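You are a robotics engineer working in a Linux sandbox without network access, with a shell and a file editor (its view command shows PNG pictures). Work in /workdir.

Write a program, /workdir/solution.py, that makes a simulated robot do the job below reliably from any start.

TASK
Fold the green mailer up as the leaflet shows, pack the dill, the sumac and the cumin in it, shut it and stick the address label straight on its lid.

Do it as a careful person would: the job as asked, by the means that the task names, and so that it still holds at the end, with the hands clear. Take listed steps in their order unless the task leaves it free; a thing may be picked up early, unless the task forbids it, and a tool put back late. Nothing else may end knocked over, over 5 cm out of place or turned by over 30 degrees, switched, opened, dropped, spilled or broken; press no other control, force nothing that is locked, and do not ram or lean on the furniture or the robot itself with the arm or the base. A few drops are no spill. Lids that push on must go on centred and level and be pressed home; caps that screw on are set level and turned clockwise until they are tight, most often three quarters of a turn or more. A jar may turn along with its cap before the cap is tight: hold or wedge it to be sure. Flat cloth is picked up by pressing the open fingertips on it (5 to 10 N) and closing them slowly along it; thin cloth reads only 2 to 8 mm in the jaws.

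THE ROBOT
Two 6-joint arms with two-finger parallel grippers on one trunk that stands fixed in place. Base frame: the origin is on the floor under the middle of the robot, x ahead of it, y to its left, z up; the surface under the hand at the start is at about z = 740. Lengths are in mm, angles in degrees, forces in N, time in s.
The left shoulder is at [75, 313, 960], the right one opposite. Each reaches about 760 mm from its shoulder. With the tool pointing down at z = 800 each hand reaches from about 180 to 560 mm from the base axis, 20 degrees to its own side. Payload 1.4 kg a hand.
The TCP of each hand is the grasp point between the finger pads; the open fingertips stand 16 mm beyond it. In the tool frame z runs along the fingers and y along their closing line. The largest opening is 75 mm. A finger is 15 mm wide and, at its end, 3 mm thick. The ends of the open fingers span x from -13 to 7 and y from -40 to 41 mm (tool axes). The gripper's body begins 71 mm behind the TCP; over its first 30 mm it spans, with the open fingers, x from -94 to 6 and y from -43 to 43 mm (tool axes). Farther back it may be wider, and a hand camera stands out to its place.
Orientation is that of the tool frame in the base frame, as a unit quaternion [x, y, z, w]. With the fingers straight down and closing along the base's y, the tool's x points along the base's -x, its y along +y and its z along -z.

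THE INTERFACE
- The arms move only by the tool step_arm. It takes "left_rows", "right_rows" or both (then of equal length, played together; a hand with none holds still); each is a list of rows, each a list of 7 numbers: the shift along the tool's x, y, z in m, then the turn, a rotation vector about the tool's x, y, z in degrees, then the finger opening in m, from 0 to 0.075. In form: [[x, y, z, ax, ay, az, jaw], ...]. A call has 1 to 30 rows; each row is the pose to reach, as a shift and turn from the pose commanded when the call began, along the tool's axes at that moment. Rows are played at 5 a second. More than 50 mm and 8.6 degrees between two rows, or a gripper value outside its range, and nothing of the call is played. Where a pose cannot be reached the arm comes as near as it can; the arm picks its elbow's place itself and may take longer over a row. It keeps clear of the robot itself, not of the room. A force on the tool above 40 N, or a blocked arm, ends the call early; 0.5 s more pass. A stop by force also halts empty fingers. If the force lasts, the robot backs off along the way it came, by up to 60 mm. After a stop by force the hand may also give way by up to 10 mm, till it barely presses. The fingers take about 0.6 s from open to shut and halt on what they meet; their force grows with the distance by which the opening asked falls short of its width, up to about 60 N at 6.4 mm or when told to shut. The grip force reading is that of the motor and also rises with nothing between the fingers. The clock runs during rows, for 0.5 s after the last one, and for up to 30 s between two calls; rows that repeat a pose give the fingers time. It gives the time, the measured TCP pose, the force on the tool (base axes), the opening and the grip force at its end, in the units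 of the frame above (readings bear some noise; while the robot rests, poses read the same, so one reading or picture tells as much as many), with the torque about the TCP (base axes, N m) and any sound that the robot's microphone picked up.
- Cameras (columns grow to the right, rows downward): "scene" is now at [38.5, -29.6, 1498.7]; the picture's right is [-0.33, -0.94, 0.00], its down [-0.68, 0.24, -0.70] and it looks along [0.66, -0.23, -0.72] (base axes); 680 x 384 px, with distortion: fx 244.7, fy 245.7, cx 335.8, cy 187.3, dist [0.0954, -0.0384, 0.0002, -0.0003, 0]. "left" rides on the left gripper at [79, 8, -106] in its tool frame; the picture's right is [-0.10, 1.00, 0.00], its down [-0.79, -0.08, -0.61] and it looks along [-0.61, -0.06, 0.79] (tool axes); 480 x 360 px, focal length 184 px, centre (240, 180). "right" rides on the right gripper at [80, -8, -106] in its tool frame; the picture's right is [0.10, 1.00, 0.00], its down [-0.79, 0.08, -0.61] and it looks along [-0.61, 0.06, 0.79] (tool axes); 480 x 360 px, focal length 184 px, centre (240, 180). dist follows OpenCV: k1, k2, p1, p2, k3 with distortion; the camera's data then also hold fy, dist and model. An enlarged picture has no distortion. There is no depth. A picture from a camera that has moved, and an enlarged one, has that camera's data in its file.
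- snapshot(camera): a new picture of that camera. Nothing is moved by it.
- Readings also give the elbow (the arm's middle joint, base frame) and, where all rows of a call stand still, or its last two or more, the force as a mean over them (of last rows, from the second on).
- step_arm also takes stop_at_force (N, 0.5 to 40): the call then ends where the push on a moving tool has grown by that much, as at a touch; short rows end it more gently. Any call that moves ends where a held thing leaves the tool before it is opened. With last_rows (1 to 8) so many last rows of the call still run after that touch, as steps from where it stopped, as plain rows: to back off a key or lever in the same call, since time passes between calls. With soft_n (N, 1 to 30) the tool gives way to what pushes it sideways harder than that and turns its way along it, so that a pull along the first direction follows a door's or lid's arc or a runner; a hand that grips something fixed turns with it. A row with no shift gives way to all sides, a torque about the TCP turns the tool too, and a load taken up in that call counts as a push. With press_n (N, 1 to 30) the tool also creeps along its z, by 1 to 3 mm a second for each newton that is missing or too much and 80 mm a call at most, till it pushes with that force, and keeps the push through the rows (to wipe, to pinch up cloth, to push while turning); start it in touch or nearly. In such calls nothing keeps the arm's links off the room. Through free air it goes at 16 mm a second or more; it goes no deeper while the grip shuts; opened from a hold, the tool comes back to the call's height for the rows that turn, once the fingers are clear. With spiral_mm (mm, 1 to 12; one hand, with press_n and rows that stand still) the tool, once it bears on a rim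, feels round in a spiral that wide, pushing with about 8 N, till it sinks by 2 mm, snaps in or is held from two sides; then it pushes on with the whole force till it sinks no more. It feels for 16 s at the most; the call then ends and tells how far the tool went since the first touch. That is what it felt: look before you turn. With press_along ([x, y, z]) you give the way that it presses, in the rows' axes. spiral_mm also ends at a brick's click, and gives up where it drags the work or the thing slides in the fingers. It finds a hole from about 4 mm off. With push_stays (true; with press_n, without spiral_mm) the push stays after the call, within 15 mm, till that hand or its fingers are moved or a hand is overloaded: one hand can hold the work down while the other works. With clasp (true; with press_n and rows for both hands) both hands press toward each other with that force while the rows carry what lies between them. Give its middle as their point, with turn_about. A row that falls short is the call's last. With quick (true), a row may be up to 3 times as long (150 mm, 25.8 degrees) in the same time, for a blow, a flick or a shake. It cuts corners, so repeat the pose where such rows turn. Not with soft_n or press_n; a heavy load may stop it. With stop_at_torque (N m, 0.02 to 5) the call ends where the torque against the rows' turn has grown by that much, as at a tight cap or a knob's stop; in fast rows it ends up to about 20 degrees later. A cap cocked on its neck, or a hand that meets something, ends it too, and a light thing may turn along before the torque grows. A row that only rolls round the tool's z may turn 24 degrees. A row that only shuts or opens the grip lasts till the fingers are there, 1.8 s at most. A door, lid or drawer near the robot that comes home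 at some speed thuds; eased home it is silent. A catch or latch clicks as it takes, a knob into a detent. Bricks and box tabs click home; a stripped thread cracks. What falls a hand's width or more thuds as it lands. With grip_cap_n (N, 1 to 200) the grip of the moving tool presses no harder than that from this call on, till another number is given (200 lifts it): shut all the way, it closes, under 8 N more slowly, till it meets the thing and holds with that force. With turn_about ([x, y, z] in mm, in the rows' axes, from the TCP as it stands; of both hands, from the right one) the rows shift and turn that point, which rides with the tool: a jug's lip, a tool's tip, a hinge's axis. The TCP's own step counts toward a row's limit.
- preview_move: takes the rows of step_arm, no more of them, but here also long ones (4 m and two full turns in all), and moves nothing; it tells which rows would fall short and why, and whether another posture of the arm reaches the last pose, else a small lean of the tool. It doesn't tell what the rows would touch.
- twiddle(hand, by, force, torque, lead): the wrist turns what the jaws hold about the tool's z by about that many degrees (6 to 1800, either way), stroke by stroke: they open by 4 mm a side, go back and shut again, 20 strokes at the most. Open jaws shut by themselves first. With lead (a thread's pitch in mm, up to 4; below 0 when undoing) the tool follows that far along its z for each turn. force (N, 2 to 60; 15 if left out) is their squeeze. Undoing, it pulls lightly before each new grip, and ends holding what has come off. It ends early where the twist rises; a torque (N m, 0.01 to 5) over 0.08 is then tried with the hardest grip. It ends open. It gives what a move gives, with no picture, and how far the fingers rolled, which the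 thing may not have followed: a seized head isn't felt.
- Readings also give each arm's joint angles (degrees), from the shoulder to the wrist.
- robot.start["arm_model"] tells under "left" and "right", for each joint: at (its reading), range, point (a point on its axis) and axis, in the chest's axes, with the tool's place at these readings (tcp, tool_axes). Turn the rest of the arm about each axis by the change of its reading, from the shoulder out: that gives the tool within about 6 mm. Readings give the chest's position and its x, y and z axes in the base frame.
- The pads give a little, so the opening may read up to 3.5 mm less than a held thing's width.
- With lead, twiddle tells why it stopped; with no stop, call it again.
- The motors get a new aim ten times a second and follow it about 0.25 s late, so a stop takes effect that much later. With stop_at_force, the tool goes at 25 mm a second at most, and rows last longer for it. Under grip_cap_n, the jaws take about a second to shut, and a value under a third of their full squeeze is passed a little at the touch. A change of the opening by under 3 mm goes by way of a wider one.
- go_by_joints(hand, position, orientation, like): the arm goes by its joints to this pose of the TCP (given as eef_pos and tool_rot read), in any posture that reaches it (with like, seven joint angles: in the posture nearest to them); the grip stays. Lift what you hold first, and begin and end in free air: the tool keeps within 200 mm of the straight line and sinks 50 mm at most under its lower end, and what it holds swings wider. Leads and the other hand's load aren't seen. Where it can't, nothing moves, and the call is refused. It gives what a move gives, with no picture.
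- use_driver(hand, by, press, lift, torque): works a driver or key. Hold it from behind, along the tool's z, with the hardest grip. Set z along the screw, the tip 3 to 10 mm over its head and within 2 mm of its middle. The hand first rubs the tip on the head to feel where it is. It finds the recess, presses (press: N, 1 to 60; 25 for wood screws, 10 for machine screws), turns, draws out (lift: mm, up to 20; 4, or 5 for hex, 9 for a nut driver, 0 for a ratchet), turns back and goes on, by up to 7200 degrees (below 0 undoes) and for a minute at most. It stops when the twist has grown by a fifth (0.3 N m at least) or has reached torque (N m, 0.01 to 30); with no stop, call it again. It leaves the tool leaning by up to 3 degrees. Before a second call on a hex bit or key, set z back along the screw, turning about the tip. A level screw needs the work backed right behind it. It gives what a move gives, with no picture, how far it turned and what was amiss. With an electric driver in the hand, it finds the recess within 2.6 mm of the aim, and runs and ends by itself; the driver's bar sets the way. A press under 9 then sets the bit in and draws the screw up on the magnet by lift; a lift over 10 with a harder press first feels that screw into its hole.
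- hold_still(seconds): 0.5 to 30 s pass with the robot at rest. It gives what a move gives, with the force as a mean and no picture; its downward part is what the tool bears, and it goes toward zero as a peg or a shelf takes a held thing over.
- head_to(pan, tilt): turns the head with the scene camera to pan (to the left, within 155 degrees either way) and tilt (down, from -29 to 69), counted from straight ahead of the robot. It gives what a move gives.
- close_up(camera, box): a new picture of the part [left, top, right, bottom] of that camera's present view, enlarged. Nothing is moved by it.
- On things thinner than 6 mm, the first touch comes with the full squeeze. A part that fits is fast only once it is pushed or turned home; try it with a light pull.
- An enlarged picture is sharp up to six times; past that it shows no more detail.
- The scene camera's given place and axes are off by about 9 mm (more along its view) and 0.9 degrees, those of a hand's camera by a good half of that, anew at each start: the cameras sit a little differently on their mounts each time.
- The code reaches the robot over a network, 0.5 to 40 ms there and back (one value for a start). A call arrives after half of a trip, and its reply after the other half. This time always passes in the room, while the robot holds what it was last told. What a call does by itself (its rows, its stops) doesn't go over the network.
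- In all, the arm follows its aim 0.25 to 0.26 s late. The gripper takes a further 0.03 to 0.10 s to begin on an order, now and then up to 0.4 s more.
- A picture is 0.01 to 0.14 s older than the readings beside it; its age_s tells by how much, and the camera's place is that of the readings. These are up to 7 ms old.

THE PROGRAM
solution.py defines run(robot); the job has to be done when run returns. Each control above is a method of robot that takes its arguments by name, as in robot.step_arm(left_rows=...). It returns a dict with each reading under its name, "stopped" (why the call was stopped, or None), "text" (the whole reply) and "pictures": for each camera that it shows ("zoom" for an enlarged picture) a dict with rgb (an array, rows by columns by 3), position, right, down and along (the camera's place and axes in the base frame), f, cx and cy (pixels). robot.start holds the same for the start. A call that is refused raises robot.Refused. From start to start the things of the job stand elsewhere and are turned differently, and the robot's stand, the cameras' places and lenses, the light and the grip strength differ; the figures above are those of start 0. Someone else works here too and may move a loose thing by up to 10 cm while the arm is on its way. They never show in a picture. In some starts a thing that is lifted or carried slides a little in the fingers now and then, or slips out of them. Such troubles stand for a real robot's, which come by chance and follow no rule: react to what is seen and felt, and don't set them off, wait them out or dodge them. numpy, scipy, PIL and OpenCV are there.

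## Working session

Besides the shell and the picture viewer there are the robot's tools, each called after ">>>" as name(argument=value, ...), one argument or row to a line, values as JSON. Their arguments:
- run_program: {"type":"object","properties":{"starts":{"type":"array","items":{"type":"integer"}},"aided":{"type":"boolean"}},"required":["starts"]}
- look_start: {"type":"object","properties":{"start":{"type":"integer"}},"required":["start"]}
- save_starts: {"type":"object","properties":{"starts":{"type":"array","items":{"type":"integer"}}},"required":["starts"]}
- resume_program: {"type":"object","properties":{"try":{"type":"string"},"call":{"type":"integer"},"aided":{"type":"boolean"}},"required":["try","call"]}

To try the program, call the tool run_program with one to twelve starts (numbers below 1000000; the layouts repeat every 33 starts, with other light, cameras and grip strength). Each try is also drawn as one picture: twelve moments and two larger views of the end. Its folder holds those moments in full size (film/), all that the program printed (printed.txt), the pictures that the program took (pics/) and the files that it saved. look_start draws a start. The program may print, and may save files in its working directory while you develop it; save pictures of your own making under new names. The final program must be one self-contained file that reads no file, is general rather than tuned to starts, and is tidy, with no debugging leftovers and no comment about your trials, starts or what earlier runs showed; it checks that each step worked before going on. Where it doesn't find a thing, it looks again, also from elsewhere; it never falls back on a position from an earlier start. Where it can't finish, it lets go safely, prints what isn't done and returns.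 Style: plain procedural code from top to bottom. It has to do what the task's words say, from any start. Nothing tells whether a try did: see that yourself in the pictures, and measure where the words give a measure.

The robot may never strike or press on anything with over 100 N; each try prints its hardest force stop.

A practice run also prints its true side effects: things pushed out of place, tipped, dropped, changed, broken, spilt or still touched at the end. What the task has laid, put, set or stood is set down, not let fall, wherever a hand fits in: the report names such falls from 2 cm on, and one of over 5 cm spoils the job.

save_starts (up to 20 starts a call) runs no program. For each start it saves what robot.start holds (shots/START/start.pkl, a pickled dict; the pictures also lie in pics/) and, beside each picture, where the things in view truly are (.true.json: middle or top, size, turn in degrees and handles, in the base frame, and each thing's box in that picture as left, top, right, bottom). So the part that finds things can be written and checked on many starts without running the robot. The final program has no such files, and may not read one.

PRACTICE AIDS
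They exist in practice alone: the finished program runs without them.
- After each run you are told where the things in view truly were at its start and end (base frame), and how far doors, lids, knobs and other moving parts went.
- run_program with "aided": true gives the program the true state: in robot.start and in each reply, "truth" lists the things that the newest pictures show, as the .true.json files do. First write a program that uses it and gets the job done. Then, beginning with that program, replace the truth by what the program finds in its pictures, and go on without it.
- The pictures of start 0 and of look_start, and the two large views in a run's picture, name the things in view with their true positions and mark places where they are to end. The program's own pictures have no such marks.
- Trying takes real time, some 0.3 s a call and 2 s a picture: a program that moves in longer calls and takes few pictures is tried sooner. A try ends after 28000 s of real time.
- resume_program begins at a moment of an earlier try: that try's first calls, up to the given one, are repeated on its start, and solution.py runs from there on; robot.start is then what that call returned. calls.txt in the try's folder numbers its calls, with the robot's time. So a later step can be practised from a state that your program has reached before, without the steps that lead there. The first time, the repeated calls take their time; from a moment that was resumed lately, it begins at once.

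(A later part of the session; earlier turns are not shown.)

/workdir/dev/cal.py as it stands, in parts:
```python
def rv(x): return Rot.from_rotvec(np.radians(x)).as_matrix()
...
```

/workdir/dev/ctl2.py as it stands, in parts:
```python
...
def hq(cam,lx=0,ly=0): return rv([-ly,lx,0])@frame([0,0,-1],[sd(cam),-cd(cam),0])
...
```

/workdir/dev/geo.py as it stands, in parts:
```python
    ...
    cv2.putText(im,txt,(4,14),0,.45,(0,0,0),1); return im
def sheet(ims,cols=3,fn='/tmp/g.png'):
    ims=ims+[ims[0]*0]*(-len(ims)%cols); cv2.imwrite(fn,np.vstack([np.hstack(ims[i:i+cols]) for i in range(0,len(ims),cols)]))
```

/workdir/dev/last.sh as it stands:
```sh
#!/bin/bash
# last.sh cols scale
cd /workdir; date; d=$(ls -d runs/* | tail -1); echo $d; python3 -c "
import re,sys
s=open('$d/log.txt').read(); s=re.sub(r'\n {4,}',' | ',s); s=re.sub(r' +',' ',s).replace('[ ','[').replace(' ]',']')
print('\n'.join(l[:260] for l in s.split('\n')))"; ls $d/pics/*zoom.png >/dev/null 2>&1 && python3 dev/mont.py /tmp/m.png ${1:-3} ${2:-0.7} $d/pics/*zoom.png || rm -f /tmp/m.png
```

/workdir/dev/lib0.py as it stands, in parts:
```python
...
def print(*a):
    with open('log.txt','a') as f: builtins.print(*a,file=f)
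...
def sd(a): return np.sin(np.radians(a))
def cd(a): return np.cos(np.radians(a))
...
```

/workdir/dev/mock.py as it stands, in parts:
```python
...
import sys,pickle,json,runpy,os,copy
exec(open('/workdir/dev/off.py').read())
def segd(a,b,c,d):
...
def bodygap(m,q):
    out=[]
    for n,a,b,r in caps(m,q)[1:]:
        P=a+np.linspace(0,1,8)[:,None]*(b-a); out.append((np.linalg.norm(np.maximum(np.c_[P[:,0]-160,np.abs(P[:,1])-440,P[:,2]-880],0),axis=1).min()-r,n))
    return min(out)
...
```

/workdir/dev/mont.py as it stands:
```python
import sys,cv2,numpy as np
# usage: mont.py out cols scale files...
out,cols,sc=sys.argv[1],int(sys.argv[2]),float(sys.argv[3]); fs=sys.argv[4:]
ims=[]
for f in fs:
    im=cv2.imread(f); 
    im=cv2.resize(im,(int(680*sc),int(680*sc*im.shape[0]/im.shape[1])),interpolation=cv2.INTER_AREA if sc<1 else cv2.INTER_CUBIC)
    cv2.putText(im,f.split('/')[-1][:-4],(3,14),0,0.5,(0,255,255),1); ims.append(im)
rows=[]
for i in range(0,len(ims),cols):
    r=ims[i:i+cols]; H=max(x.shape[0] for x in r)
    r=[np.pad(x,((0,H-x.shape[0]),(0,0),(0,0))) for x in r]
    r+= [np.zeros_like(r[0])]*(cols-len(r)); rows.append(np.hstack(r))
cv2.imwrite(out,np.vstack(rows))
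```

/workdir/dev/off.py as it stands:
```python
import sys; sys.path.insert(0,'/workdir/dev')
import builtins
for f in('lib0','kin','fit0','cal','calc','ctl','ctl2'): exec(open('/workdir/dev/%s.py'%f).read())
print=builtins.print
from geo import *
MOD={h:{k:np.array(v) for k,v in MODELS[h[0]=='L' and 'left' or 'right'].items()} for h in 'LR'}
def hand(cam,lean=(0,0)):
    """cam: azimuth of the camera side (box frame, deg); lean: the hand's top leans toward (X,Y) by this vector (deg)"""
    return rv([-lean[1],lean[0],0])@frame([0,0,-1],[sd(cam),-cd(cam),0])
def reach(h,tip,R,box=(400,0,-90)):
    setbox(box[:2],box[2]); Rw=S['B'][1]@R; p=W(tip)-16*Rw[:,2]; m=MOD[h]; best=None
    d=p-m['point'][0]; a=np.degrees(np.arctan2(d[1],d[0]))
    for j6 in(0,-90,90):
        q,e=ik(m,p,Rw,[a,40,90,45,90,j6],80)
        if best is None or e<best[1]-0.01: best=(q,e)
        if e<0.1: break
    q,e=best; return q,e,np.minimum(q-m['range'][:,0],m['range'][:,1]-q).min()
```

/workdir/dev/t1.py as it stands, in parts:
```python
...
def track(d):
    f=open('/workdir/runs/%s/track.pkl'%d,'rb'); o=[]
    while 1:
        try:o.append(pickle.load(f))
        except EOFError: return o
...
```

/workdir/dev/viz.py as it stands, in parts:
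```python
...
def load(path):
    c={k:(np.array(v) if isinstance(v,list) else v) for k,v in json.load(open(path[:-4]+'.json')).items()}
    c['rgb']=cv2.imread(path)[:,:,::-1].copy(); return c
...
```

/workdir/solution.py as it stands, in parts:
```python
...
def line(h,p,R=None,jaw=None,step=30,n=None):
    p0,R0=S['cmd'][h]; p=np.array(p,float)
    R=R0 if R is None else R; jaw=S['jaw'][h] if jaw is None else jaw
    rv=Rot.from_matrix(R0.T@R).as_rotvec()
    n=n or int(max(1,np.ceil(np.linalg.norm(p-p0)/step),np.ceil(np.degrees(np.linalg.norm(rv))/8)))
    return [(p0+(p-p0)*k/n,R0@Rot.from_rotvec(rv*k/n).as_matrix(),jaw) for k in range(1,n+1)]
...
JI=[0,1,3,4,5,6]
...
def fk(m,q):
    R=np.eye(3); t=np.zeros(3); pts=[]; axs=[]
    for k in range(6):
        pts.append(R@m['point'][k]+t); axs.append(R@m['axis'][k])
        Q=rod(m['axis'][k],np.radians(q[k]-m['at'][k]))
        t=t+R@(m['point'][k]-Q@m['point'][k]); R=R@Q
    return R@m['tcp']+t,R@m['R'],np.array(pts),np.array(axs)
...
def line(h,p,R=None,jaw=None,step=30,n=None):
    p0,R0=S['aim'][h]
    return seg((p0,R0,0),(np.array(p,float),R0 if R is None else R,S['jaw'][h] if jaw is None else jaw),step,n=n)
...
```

>>> run_program(
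  starts=[19],
  aided=true,
)

```text
start 19: the program ran to its end; ended at 58 s after 42 calls; force stops 1, the hardest at 46 N; side effects: none; picture: runs/027_start19/film.png
truly, at the start (base frame, mm): green mailer middle [365.0, -44.0, 741.0], turned -89.0 degrees; dill middle [336.0, 478.0, 759.0], turned -147.0 degrees; green mailer inside top [369.0, -44.0, 743.0], turned -89.0 degrees; sumac middle [382.0, 406.0, 759.0], turned -147.0 degrees; cumin middle [429.0, 335.0, 759.0], turned -147.0 degrees; address label middle [399.0, -329.0, 815.0], turned -109.0 degrees; green mailer front wall middle [293.0, -44.0, 741.0], turned to 0.0 degrees (shut 90.0, open 0.0); green mailer left front ear middle [293.0, 65.0, 741.0], turned to -0.0 degrees (shut 90.0, open 0.0); green mailer left outer wall middle [364.0, 76.0, 741.0], turned to -0.0 degrees (shut 90.0, open 0.0); green mailer right front ear middle [295.0, -154.0, 741.0], turned to -0.0 degrees (shut 90.0, open 0.0); green mailer left wall top middle [364.0, 106.0, 741.0], turned to -0.0 degrees (shut 90.0, open 0.0); green mailer back wall middle [439.0, -43.0, 741.0], turned to -0.0 degrees (shut 90.0, open 0.0); green mailer left inner wall middle [364.0, 135.0, 741.0], turned to -0.0 degrees (shut 90.0, open 0.0); green mailer left back ear middle [436.0, 67.0, 741.0], turned to 0.0 degrees (shut 90.0, open 0.0); green mailer right outer wall middle [367.0, -164.0, 741.0], turned to -0.0 degrees (shut 90.0, open 0.0); green mailer right wall top middle [367.0, -194.0, 741.0], turned to -0.0 degrees (shut 90.0, open 0.0)
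truly, at the end (base frame, mm): green mailer middle [342.0, 6.0, 742.0], turned -91.0 degrees; dill middle [336.0, 478.0, 759.0], turned -147.0 degrees; green mailer inside top [346.0, 6.0, 743.0], turned -91.0 degrees; sumac middle [382.0, 406.0, 759.0], turned -147.0 degrees; cumin middle [429.0, 335.0, 759.0], turned -147.0 degrees; address label middle [399.0, -329.0, 815.0], turned -109.0 degrees; green mailer right lid wing middle [485.0, -97.0, 742.0], turned to 0.0 degrees (shut 90.0, open 0.0); green mailer left front ear middle [272.0, 116.0, 742.0], turned to 0.5 degrees (shut 90.0, open 0.0); green mailer right back ear middle [412.0, -105.0, 742.0], turned to 0.2 degrees (shut 90.0, open 0.0); green mailer front wall middle [269.0, 7.0, 742.0], turned to -0.0 degrees (shut 90.0, open 0.0); green mailer lid middle [486.0, 4.0, 742.0], turned to -0.0 degrees (shut 90.0, open 0.0); green mailer left outer wall middle [343.0, 126.0, 742.0], turned to 0.2 degrees (shut 90.0, open 0.0); green mailer left wall top middle [344.0, 156.0, 742.0], turned to 0.0 degrees (shut 90.0, open 0.0); green mailer back wall middle [415.0, 5.0, 742.0], turned to 0.0 degrees (shut 90.0, open 0.0); green mailer tuck flap middle [554.0, 3.0, 742.0], turned to 0.0 degrees (shut 90.0, open 0.0); green mailer left inner wall middle [344.0, 185.0, 742.0], turned to 0.0 degrees (shut 90.0, open 0.0)
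truly, parts that move: green mailer front wall turns from 90 (shut) to 0 (open) degrees: 0 at the start, 0 to 0 on the way, -0 at the end; green mailer left front ear turns from 90 (shut) to 0 (open) degrees: -0 at the start, -0 to 0.5 on the way, 0.5 at the end; green mailer left outer wall turns from 90 (shut) to 0 (open) degrees: -0 at the start, -0 to 0.2 on the way, 0.2 at the end; green mailer right front ear turns from 90 (shut) to 0 (open) degrees: -0 at the start, -0 to -0 on the way, 0 at the end; green mailer left wall top turns from 90 (shut) to 0 (open) degrees: -0 at the start, -0 to -0 on the way, 0 at the end; green mailer back wall turns from 90 (shut) to 0 (open) degrees: -0 at the start, -0 to -0 on the way, 0 at the end; green mailer left inner wall turns from 90 (shut) to 0 (open) degrees: -0 at the start, -0 to -0 on the way, 0 at the end; green mailer left back ear turns from 90 (shut) to 0 (open) degrees: 0 at the start, 0 to 0 on the way, 0 at the end
```

```bash
cd /workdir/dev; ./last.sh 3 0.7
```

```text
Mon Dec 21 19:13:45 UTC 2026
runs/027_start19
hover r t9 tip [100.7 142.5 3.9] cmd [101.8 144.5 4.1] dz -0.3 F [-1. 1. -0.] op 75.1 g0
down r t10 tip [100.5 142.6 -0.1] cmd [101.8 144.5 -3.4] dz -0.3 F [-0. 0. 3.] op 75.2 g0
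shut4 r t12 tip [100.4 143.9 -0.2] cmd [101.8 144.5 -3.4] dz 0.1 F [2. -3. 3.] op 46.5 g0 | ([-18.0, -4.0], 1.0, -91.0, 0) 
 r t13 tip [101. 144.2 -0.3] cmd [101.8 144.5 -3.4] dz 0.0 F [0. 2. 6.] op 24.3 g2 | ([-29.0, -9.0], 0.0, -91.0, 0) 
 r t15 tip [101. 144.5 -0.5] cmd [101.8 144.5 -3.4] dz -0.0 F [1. -6. 4.] op 18.7 g0 | ([-31.0, -11.0], 1.0, -91.0, 0) 
 r t16 tip [100.7 143.9 -0.4] cmd [101.8 144.5 -3.4] dz -0.0 F [-0. 3. 6.] op 19.8 g0 | ([-31.0, -11.0], 1.0, -91.0, 0) 
 r t18 tip [100.7 143.9 -0.4] cmd [101.8 144.5 -3.4] dz -0.0 F [-0. 3. 5.] op 19.8 g0 | ([-31.0, -11.0], 1.0, -91.0, 0) 
hover r t23 tip [99.5 143.7 6.4] cmd [98.7 147.2 8.4] dz -0.2 F [-0. 1. -1.] op 75.1 g0
down r t24 tip [99.2 145.6 3.1] cmd [98.7 147.2 0.9] dz 0.2 F [1. -0. 2.] op 75.1 g0
shut8 r t28 tip [97.5 146.2 2.9] cmd [98.7 147.2 0.9] dz 0.1 F [-0. 1. 2.] op 20.5 g0 | ([1.0, 1.0], 1.0, -91.0, 0) 
 r t29 tip [97.5 146.2 2.9] cmd [98.7 147.2 0.9] dz 0.1 F [-1. 0. 2.] op 20.5 g0 | ([1.0, 1.0], 1.0, -91.0, 0) 
 r t31 tip [97.5 146.2 2.9] cmd [98.7 147.2 0.9] dz 0.0 F [0. 0. 2.] op 20.2 g1 | ([1.0, 1.0], 1.0, -91.0, 0) 
 r t32 tip [97.5 146.2 2.9] cmd [98.7 147.2 0.9] dz 0.0 F [-0. -0. 2.] op 20.2 g0 | ([1.0, 1.0], 1.0, -91.0, 0) 
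 r t34 tip [97.5 146.2 2.9] cmd [98.7 147.2 0.9] dz 0.0 F [1. 0. 4.] op 20.2 g1 | ([1.0, 1.0], 1.0, -91.0, 0) 
hover r t38 tip [100.4 144.8 6.6] cmd [101.8 144.9 4.6] dz 0.2 F [0. -1. 2.] op 75.1 g0
down r t40 tip [101.2 143.2 -0.3] cmd [101.8 144.9 -2.9] dz -0.2 F [1. -1. 6.] op 75.0 g0
shut16 r t44 tip [100.5 144.2 -0.3] cmd [101.8 144.9 -2.9] dz 0.0 F [-1. 4. 6.] op 21.2 g1 | ([-25.0, -14.0], 1.0, -91.0, 0) 
 r t46 tip [100. 144.1 -0.4] cmd [101.8 144.9 -2.9] dz 0.0 F [2. -2. 4.] op 19.9 g0 | ([-25.0, -15.0], 0.0, -91.0, 0) 
 r t48 tip [100. 144.2 -0.4] cmd [101.8 144.9 -2.9] dz 0.0 F [2. -5. 4.] op 19.9 g0 | ([-25.0, -15.0], 0.0, -91.0, 0) 
 r t49 tip [100. 144.2 -0.4] cmd [101.8 144.9 -2.9] dz 0.0 F [1. -3. 4.] op 19.9 g0 | ([-25.0, -15.0], 0.0, -91.0, 0) 
 r t51 tip [100. 144.2 -0.4] cmd [101.8 144.9 -2.9] dz 0.0 F [2. -3. 4.] op 19.9 g0 | ([-25.0, -15.0], 0.0, -91.0, 0) 
over l t54 tip [-67.8 -92.2 4.5] cmd [-62. -88. 6.] dz -0.0 F [-1. 0. 2.] op 0.0 g46
TEXT stopped in row 4 (left hand): the force on the tool passed its limit at 46 N (the readings are from after the stop); the commanded pose is now the measured one
pin l t55 tip [-58.3 -88. 2.6] cmd [-62. -88. 6.] dz -0.0 F [-3. 1. 12.] op 0.4 g3
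pin l t56 tip [-58.4 -88.8 3.9] cmd [-62. -88. 6.] dz -0.0 F [0. 0. 1.] op 0.0 g1 | ([5.0, 3.0], 1.0, -91.0, 0) lfe=0.5
pin l t57 tip [-58.4 -88.8 3.9] cmd [-62. -88. 6.] dz -0.0 F [0. 1. 1.] op 0.0 g0
off l t58 tip [-60.5 -88.1 24.9] cmd [-62. -88. 30.] dz -0.0 F [0. -1. -2.] op 0.0 g0
```

View /tmp/m.png

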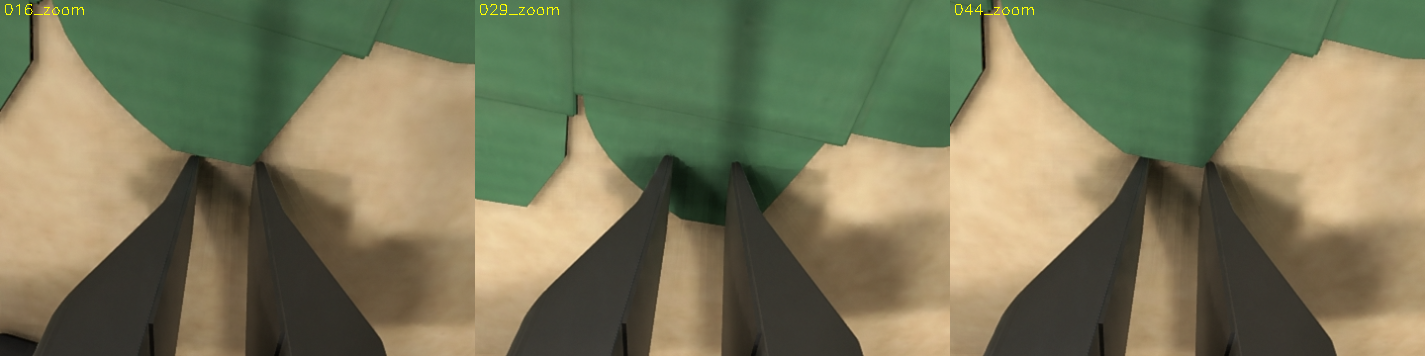

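View /workdir/runs/027_start19/film.png

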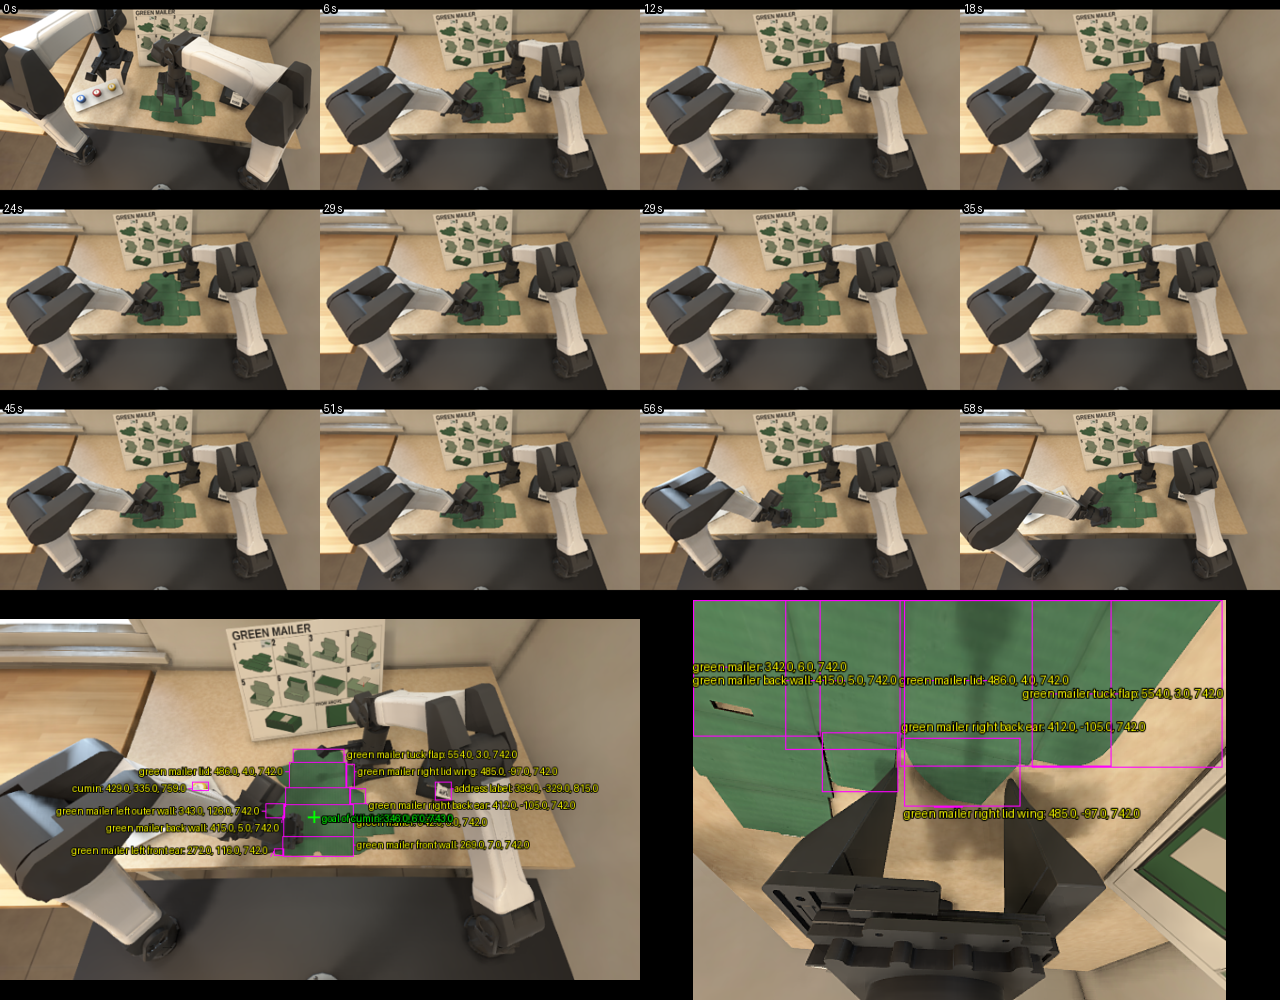

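```bash
cd /workdir; tail -8 runs/027_start19/calls.txt | cut -c1-400; cat runs/027_start19/printed.txt | tail -5; python3 - <<'E'
import pickle,numpy as np
np.set_printoptions(precision=1,suppress=True,linewidth=200)
for run in('026_start19','027_start19'):
  f=open('runs/%s/track.pkl'%run,'rb')
  while 1:
    try: qs,r=pickle.load(f)
    except EOFError: break
    if 'left' in qs: print(run,r['clock'],qs['left'][-1],r['left_joint angles'],r['left_wrist_force'],r['left_torque'],r['stopped'])
E
grep -l "passed its limit" runs/*/log.txt
```

```text
35 50.6 s hold_still
36 50.6 s close_up
37 52.4 s step_arm
38 53.6 s step_arm
39 54.7 s step_arm
40 56.2 s hold_still
41 57.2 s step_arm
42 57.9 s step_arm
026_start19 6.1 [ 47.6  20.2 137.7 -11.   66.4 -34.3] [47.4, 20.0, 0.0, 137.9, -9.6, 65.9, -35.0] [0.0, 0.3, 2.3] [0.05, 0.03, -0.03] None
026_start19 9.3 [ 47.7  25.1 138.5 -16.5  66.4 -34.3] [47.1, 23.3, 0.0, 138.0, -14.5, 64.3, -34.0] [-1.0, 1.4, 5.2] [0.03, 0.02, 0.02] stopped in row 4 (left hand): the force on the tool passed its limit at 40 N (the readings are from after the stop); the commanded pose is now the measured one
026_start19 18.6 [ 50.8  11.6 139.8  -5.6  67.9 -31.2] [50.9, 11.6, 0.0, 139.6, -5.9, 67.3, -31.9] [2.6, -2.7, -2.2] [-0.05, -0.01, -0.06] None
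026_start19 23.1 [ 35.3  33.9 124.8 -11.2  58.5 -42.6] [35.3, 32.8, 0.0, 124.5, -10.6, 56.8, -42.0] [-2.8, 4.9, 16.3] [0.23, 0.19, 0.05] None
027_start19 5.7 [ 47.   15.2 137.2  -5.3  66.1 -34.9] [47.0, 14.8, 0.0, 137.7, -3.5, 65.4, -35.9] [-2.2, 1.8, 1.4] [0.05, 0.03, -0.03] None
027_start19 53.6 [ 41.9  14.2 150.8 -14.7  63.  -42. ] [41.8, 13.9, 0.0, 151.0, -13.1, 63.7, -41.1] [0.5, 0.8, 1.7] [0.08, 0.07, 0.06] None
027_start19 57.9 [ 41.8   7.9 149.4  -7.   63.  -42. ] [41.3, 9.5, 0.0, 149.8, -9.2, 61.8, -41.7] [-0.6, -0.1, -2.5] [-0.07, 0.0, -0.01] None
runs/011_start27/log.txt
runs/014_start27/log.txt
runs/018_start27/log.txt
runs/024_start27/log.txt
runs/026_start19/log.txt
runs/027_start19/log.txt
```

```bash
cd /workdir; for d in runs/02[2-4]*; do grep -q "right front ear" $d/solution.py && echo $d && python3 -c "
import re
s=open('$d/log.txt').read(); s=re.sub(r'\n {4,}',' | ',s); s=re.sub(r' +',' ',s).replace('[ ','[').replace(' ]',']')
print('\n'.join(l[:200] for l in s.split('\n')[:12]))"; done
cat > /tmp/k.py <<'E'
exec(open('/workdir/dev/off.py').read())
import glob
T=[];D=[]
for fn in sorted(glob.glob('/workdir/runs/*/track.pkl')):
    f=open(fn,'rb')
    while 1:
        try: qs,r=pickle.load(f)
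        except EOFError: break
        if r['stopped']: continue
        for h in qs:
            q=np.array(r[h+'_joint angles'])[JI]; P,Q,pts,axs=fk(MOD[h[0].upper()],q)
            tau=np.cross(axs,P-pts)@np.array(r[h+'_wrist_force'])/1000+axs@np.array(r[h+'_torque'])
            T.append(tau); D.append(q-qs[h][-1])
T=np.array(T);D=np.array(D); np.set_printoptions(precision=2)
for j in range(6):
    k=np.polyfit(T[:,j],D[:,j],1); print(j,'deg/Nm',k,'res',np.std(D[:,j]-np.polyval(k,T[:,j])).round(2),'tau range',np.percentile(T[:,j],[1,25,50,75,99]))
im=np.full((500,1500,3),255,np.uint8)
for j in range(6):
    ox,oy=(j%3)*500+250,(j//3)*250+125; sx=230/np.abs(T[:,j]).max(); sy=110/np.abs(D[:,j]).max()
    cv2.line(im,(ox-240,oy),(ox+240,oy),(200,200,200)); cv2.line(im,(ox,oy-115),(ox,oy+115),(200,200,200))
    for a,b in zip(T[:,j],D[:,j]): cv2.circle(im,(int(ox+a*sx),int(oy-b*sy)),1,(0,0,200),-1)
    cv2.putText(im,'j%d tau %.2f dq %.2f'%(j+1,np.abs(T[:,j]).max(),np.abs(D[:,j]).max()),(ox-240,oy-105),0,.5,(0,0,0))
cv2.imwrite('/tmp/g.png',im)
E
python3 /tmp/k.py
```

```text
runs/022_start27
TEXT left hand out of reach, approached as far as the arm can: row 23 (row 23: the arm would meet the other arm; short by 11.0 mm and 0.0 degrees)
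 l t 6.7 f [64.3 -69.4 100.9] cmd [64.3 -69.4 100.9] F [-5.3 -5.9 -0.7] op 64.0 g 0.0

runs/023_start27
 l t 7.2 f [71.3 -71.6 16.6] cmd [73.5 -68. 14.] F [-0.3 -0.9 1.1] op 64.0 g 0.0
 l t 9.4 f [74.9 -66.8 6.6] cmd [74.3 -65.9 10.9] F [-0.2 0.4 -1.3] op 64.0 g 0.1
 l t 11.4 f [74.3 -71.3 -0.1] cmd [73.5 -68. -10.] F [2.2 3.9 16.1] op 60.9 g 0.1
 l t 12.6 f [74.5 -70. -0.4] cmd [84.5 -68. -10.4] F [4.8 4. 16.7] op 57.0 g 9.6
 l t 13.5 f [74.6 -70.5 -0.1] cmd [86. -68. -9.2] F [1.3 3.6 18.7] op 56.8 g 7.8 | ([0.0, 0.0], 1.0, -95.0, 0) rfe=9.5
 l t 15.3 f [75.9 -71.6 0.3] cmd [85.4 -68. -8.] F [-0.6 1.8 19.2] op 55.9 g 9.6 | ([0.0, 0.0], 1.0, -95.0, 0) rfe=21.2
 l t 16.4 f [76.5 -72. 0.4] cmd [84.5 -68. -7.1] F [-3.5 4.2 21.1] op 53.6 g 0.4 | ([1.0, 0.0], 0.0, -95.0, 0) rfe=24.4
 l t 17.7 f [83.9 -71.1 1.5] cmd [83.5 -68. -6.3] F [-8. -1.5 16.1] op 34.9 g 0.0 | ([6.0, -0.0], 0.0, -94.0, 0) rfe=9
 l t 19.3 f [72.8 -67.6 14.1] cmd [69.8 -68. 16.4] F [0.4 0.5 -2.5] op 66.2 g 0.0 | ([5.0, 0.0], 1.0, -95.0, 0) rfe=9
 l t 22.6 tip [54.6 -69.3 1.6] cmd [50. -68. -7.] rot [-1.1 -1.9 -0.] F [-5. -1.5 11.7] op 0.1
 r t 22.6 tip [139.7 -75. 8.2] cmd [140. -73. 6.] rot [-0.3 0.3 0.5] F [1. 0.1 3.1] op 0.1 | ([7.0, -0.0], 1.0, -95.0, 0) rfe=9
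 r t 23.9 tip [135.2 -75.2 1.4] cmd [122. -73. 5.] rot [-0.2 -3. 0.3] F [16.7 -0.2 14.2] op 0.1 | ([7.0, -0.0], 1.0, -95.0, 0) rfe=2.5
0 deg/Nm [ 0.17 -0.03] res 0.15 tau range [-3.39 -0.25  0.02  0.21  2.11]
1 deg/Nm [ 0.14 -0.  ] res 0.81 tau range [-11.06  -1.26  -0.29   0.24   1.17]
2 deg/Nm [ 0.08 -0.07] res 0.53 tau range [-5.8  -1.37 -0.32  0.57  2.32]
3 deg/Nm [0.78 0.82] res 1.81 tau range [-1.56 -0.32  0.16  0.75  1.76]
4 deg/Nm [ 3.09 -0.  ] res 0.72 tau range [-0.58 -0.14 -0.05  0.07  1.48]
5 deg/Nm [3.85 0.  ] res 0.61 tau range [-0.47 -0.09  0.01  0.09  0.29]
```

View /tmp/g.png

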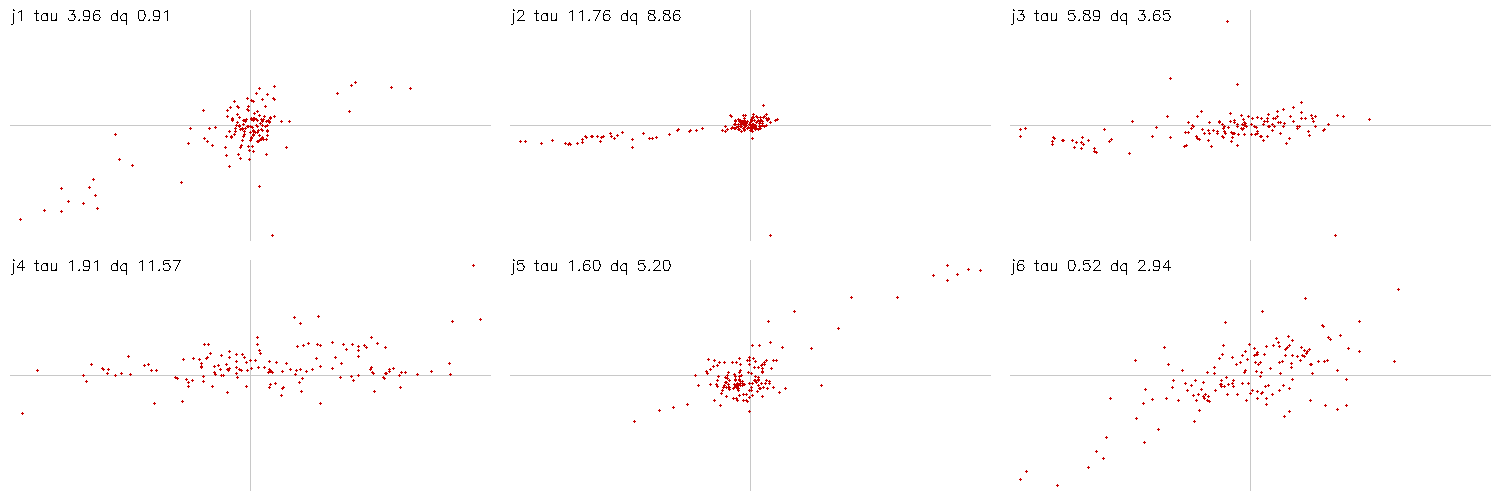

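```bash
cd /workdir/dev; cat > /tmp/r1.py <<'E'
exec(open('/workdir/dev/mock.py').read().split("class Mock")[0])
def chk(tag,h,tip,R,box):
    q,e,mg=reach(h,tip,R,box); g=bodygap(MOD[h],q)
    return '%s e%.0f m%.0f b%.0f%s'%(tag,e,mg,g[0],g[1][:2])
for box in((272,0,-90),(272,60,-90),(345,-60,-90),(345,0,-90),(345,60,-90)):
    print(box)
    ye=204-272 if box[0]<300 else -15
    print('  press',[chk('%d'%ly,'R',[30,ye-20,-8],hq(0,5,ly),box) for ly in(0,15,25)])
    print('  pin',[chk('%d'%ly,'R',[30,20,0],hq(0,10,ly),box) for ly in(0,-12)])
    for lx in(45,55,62):
      for yaw in(0,-15):
        R=rv([0,0,-yaw])@hq(-90,-lx,0)
        print('  under',lx,yaw,[chk('%d'%a,'L',[-55,46.5+150*cd(a),8+150*sd(a)],R,box) for a in(0,30,70)])
    print('  flat',[chk('%d'%lx,'L',[-30,141,0],hq(180,-lx,-10),box) for lx in(0,20)])
for box in((345,0,-90),(345,60,-90),(345,-60,-90)):
    print(box,'grip',[chk('%d'%t,'R',[30,46.5-120*cd(t),120*sd(t)],hq(0,0,-(90-t)),box) for t in(45,55)])
for box in((390,0,-90),(390,60,-90),(390,-60,-90)):
    print(box,'fold',[chk('%d'%t,'R',[30,-46.5-22*cd(t),22*sd(t)],hq(0,0,-(90-t)),box) for t in(55,68,90,108)], 'p2',[chk('%d'%y,'L',[-50,y,100],hq(-90,-45,0),box) for y in(140,0)])
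E
python3 /tmp/r1.py
```

```text
(272, 0, -90)
  press ['0 e0 m52 b-16bo', '15 e0 m56 b12bo', '25 e0 m47 b29bo']
  pin ['0 e0 m63 b79ya', '-12 e0 m53 b43ya']
  under 45 0 ['0 e0 m45 b196ca', '30 e0 m45 b180ca', '70 e0 m46 b136ca']
  under 45 -15 ['0 e0 m50 b175ca', '30 e0 m50 b159ca', '70 e0 m52 b120ca']
  under 55 0 ['0 e0 m35 b196ca', '30 e0 m35 b177ca', '70 e0 m36 b125ca']
  under 55 -15 ['0 e0 m41 b171ca', '30 e0 m42 b152ca', '70 e0 m43 b105ca']
  under 62 0 ['0 e0 m28 b196ca', '30 e0 m28 b176ca', '70 e0 m29 b117ca']
  under 62 -15 ['0 e0 m35 b169ca', '30 e0 m36 b149ca', '70 e0 m38 b94ca']
  flat ['0 e0 m51 b161ya', '20 e0 m68 b158ya']
(272, 60, -90)
  press ['0 e0 m60 b-16bo', '15 e0 m50 b12bo', '25 e0 m41 b29bo']
  pin ['0 e0 m57 b82ya', '-12 e0 m68 b46ya']
  under 45 0 ['0 e0 m43 b196ca', '30 e0 m43 b180ca', '70 e0 m44 b136ca']
  under 45 -15 ['0 e0 m47 b175ca', '30 e0 m47 b159ca', '70 e0 m48 b120ca']
  under 55 0 ['0 e0 m33 b196ca', '30 e0 m33 b177ca', '70 e0 m33 b125ca']
  under 55 -15 ['0 e0 m37 b171ca', '30 e0 m37 b152ca', '70 e0 m38 b105ca']
  under 62 0 ['0 e0 m26 b197ca', '30 e0 m26 b176ca', '70 e0 m26 b117ca']
  under 62 -15 ['0 e0 m31 b169ca', '30 e0 m31 b149ca', '70 e0 m31 b94ca']
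  flat ['0 e0 m58 b158ya', '20 e0 m61 b155ya']
(345, -60, -90)
  press ['0 e0 m58 b91ya', '15 e0 m44 b135ya', '25 e0 m31 b155bo']
  pin ['0 e0 m60 b143ya', '-12 e0 m55 b105ya']
  under 45 0 ['0 e0 m27 b161fo', '30 e0 m39 b198fo', '70 e0 m47 b197ca']
  under 45 -15 ['0 e0 m51 b199fo', '30 e0 m53 b227fo', '70 e0 m54 b178ca']
  under 55 0 ['0 e0 m36 b170fo', '30 e0 m36 b204fo', '70 e0 m38 b189ca']
  under 55 -15 ['0 e0 m44 b200fo', '30 e0 m45 b225ca', '70 e0 m47 b166ca']
  under 62 0 ['0 e0 m30 b171fo', '30 e0 m30 b205fo', '70 e0 m31 b184ca']
  under 62 -15 ['0 e0 m39 b198fo', '30 e0 m39 b222ca', '70 e0 m42 b158ca']
  flat ['0 e0 m19 b116fo', '20 e0 m57 b197fo']
(345, 0, -90)
  press ['0 e0 m57 b94ya', '15 e0 m39 b138bo', '25 e0 m26 b155bo']
  pin ['0 e0 m55 b145ya', '-12 e0 m66 b108ya']
  under 45 0 ['0 e0 m38 b180fo', '30 e0 m37 b210fo', '70 e0 m44 b197ca']
  under 45 -15 ['0 e0 m49 b210fo', '30 e0 m49 b231ca', '70 e0 m51 b178ca']
  under 55 0 ['0 e0 m34 b180fo', '30 e0 m34 b212fo', '70 e0 m35 b189ca']
  under 55 -15 ['0 e0 m40 b210fo', '30 e0 m41 b225ca', '70 e0 m42 b166ca']
  under 62 0 ['0 e0 m27 b179fo', '30 e0 m27 b211fo', '70 e0 m28 b184ca']
  under 62 -15 ['0 e0 m34 b207fo', '30 e0 m35 b222ca', '70 e0 m36 b158ca']
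  flat ['0 e0 m39 b184fo', '20 e0 m62 b214fo']
(345, 60, -90)
  press ['0 e0 m50 b96ya', '15 e0 m32 b138bo', '25 e0 m18 b155bo']
  pin ['0 e0 m48 b148ya', '-12 e0 m63 b111ya']
  under 45 0 ['0 e0 m33 b186fo', '30 e0 m31 b215fo', '70 e0 m37 b197ca']
  under 45 -15 ['0 e0 m47 b215fo', '30 e0 m47 b231ca', '70 e0 m47 b178ca']
  under 55 0 ['0 e0 m33 b181fo', '30 e0 m33 b212fo', '70 e0 m33 b189ca']
  under 55 -15 ['0 e0 m37 b213fo', '30 e0 m37 b225ca', '70 e0 m37 b166ca']
  under 62 0 ['0 e0 m26 b176fo', '30 e0 m26 b209fo', '70 e0 m26 b184ca']
  under 62 -15 ['0 e0 m30 b210fo', '30 e0 m31 b222ca', '70 e0 m31 b158ca']
  flat ['0 e0 m48 b211fo', '20 e0 m56 b223fo']
(345, 0, -90) grip ['45 e0 m47 b22wr', '55 e0 m57 b69ya']
(345, 60, -90) grip ['45 e0 m46 b20wr', '55 e0 m56 b69wr']
(345, -60, -90) grip ['45 e0 m36 b23ya', '55 e0 m45 b66ya']
(390, 0, -90) fold ['55 e0 m56 b15ya', '68 e0 m64 b59ya', '90 e0 m43 b134ya', '108 e0 m18 b183bo'] p2 ['140 e0 m31 b205fo', '0 e0 m46 b128ca']
(390, 60, -90) fold ['55 e0 m56 b18ya', '68 e0 m58 b62ya', '90 e0 m34 b137ya', '108 e0 m5 b135fo'] p2 ['140 e0 m26 b211fo', '0 e0 m44 b128ca']
(390, -60, -90) fold ['55 e0 m41 b12ya', '68 e0 m50 b56ya', '90 e0 m49 b131ya', '108 e0 m25 b183bo'] p2 ['140 e0 m32 b189fo', '0 e0 m48 b128ca']
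```

```bash
cd /workdir/dev; cat > /tmp/k.py <<'E'
exec(open('/workdir/dev/off.py').read())
import glob
np.set_printoptions(precision=2)
for st in('start27','start19'):
 for hh in('left','right'):
  T=[];D=[];SG=[];G=[]
  for fn in sorted(glob.glob('/workdir/runs/*%s/track.pkl'%st)):
    f=open(fn,'rb'); last=None; sg=np.zeros(6)
    while 1:
        try: qs,r=pickle.load(f)
        except EOFError: break
        h=hh
        if h not in qs: continue
        q=np.array(r[h+'_joint angles'])[JI]
        if last is not None:
            tr=np.array([last]+qs[h]); 
            for j in range(6):
                d=tr[-1,j]-tr[:,j]; k=np.nonzero(np.abs(d)>[.7,.9,.9,3,1.2,1.2][j])[0]
                sg[j]=np.sign(d[k[-1]]) if len(k) else 0
        last=q
        if r['stopped'] or 'reach' in str(r): continue
        P,Q,pts,axs=fk(MOD[h[0].upper()],q)
        tq=np.cross(axs,P-pts)@np.array(r[h+'_wrist_force'])/1000+axs@np.array(r[h+'_torque'])
        if np.abs(q-qs[h][-1]).max()>6: continue
        T.append(tq); D.append(q-qs[h][-1]); SG.append(sg.copy()); G.append(tau(P,Q,pts,axs))
  T,D,SG,G=map(np.array,(T,D,SG,G)); print(st,hh,len(T))
  for j in range(6):
    m=SG[:,j]!=0; A=np.c_[T[m,j],SG[m,j],np.ones(m.sum())]; k=np.linalg.lstsq(A,D[m,j],rcond=None)[0]; print('  ',j+1,m.sum(),k,'res',np.std(D[m,j]-A@k).round(2))
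E
python3 /tmp/k.py
```

```text
start27 left 32
   1 19 [ 0.16 -0.12 -0.02] res 0.11
   2 23 [ 0.16 -0.1   0.28] res 0.19
   3 25 [ 0.09 -0.13 -0.06] res 0.13
   4 19 [ 0.45 -1.3   0.2 ] res 0.52
   5 17 [ 2.74 -0.57 -0.43] res 0.52
   6 17 [ 4.7  -0.05 -0.07] res 0.23
start27 right 76
   1 28 [ 0.16 -0.07 -0.08] res 0.1
   2 57 [ 0.12 -0.28  0.04] res 0.3
   3 58 [ 0.07 -0.16  0.04] res 0.59
   4 44 [ 1.29 -1.29  0.83] res 1.15
   5 41 [ 2.92 -0.64  0.26] res 0.66
   6 34 [ 3.19 -0.68 -0.01] res 0.62
start19 left 6
   1 3 [-0.17  0.1  -0.05] res 0.0
   2 3 [2.76 6.68 6.33] res 0.0
   3 4 [ 0.3  -0.01  0.21] res 0.05
   4 4 [-1.75 -1.21 -0.34] res 0.52
   5 3 [ 3.17 -0.72 -0.4 ] res 0.0
   6 3 [-1.26 -0.91  0.03] res 0.0
start19 right 35
   1 12 [ 0.34 -0.07  0.08] res 0.1
   2 16 [ 0.02 -0.29  0.02] res 0.16
   3 15 [ 0.16 -0.13 -0.06] res 0.23
   4 10 [ 0.41 -2.18  0.21] res 0.84
   5 9 [ 3.9  -0.77 -0.07] res 0.35
   6 7 [-0.98 -0.66  0.05] res 0.14
```

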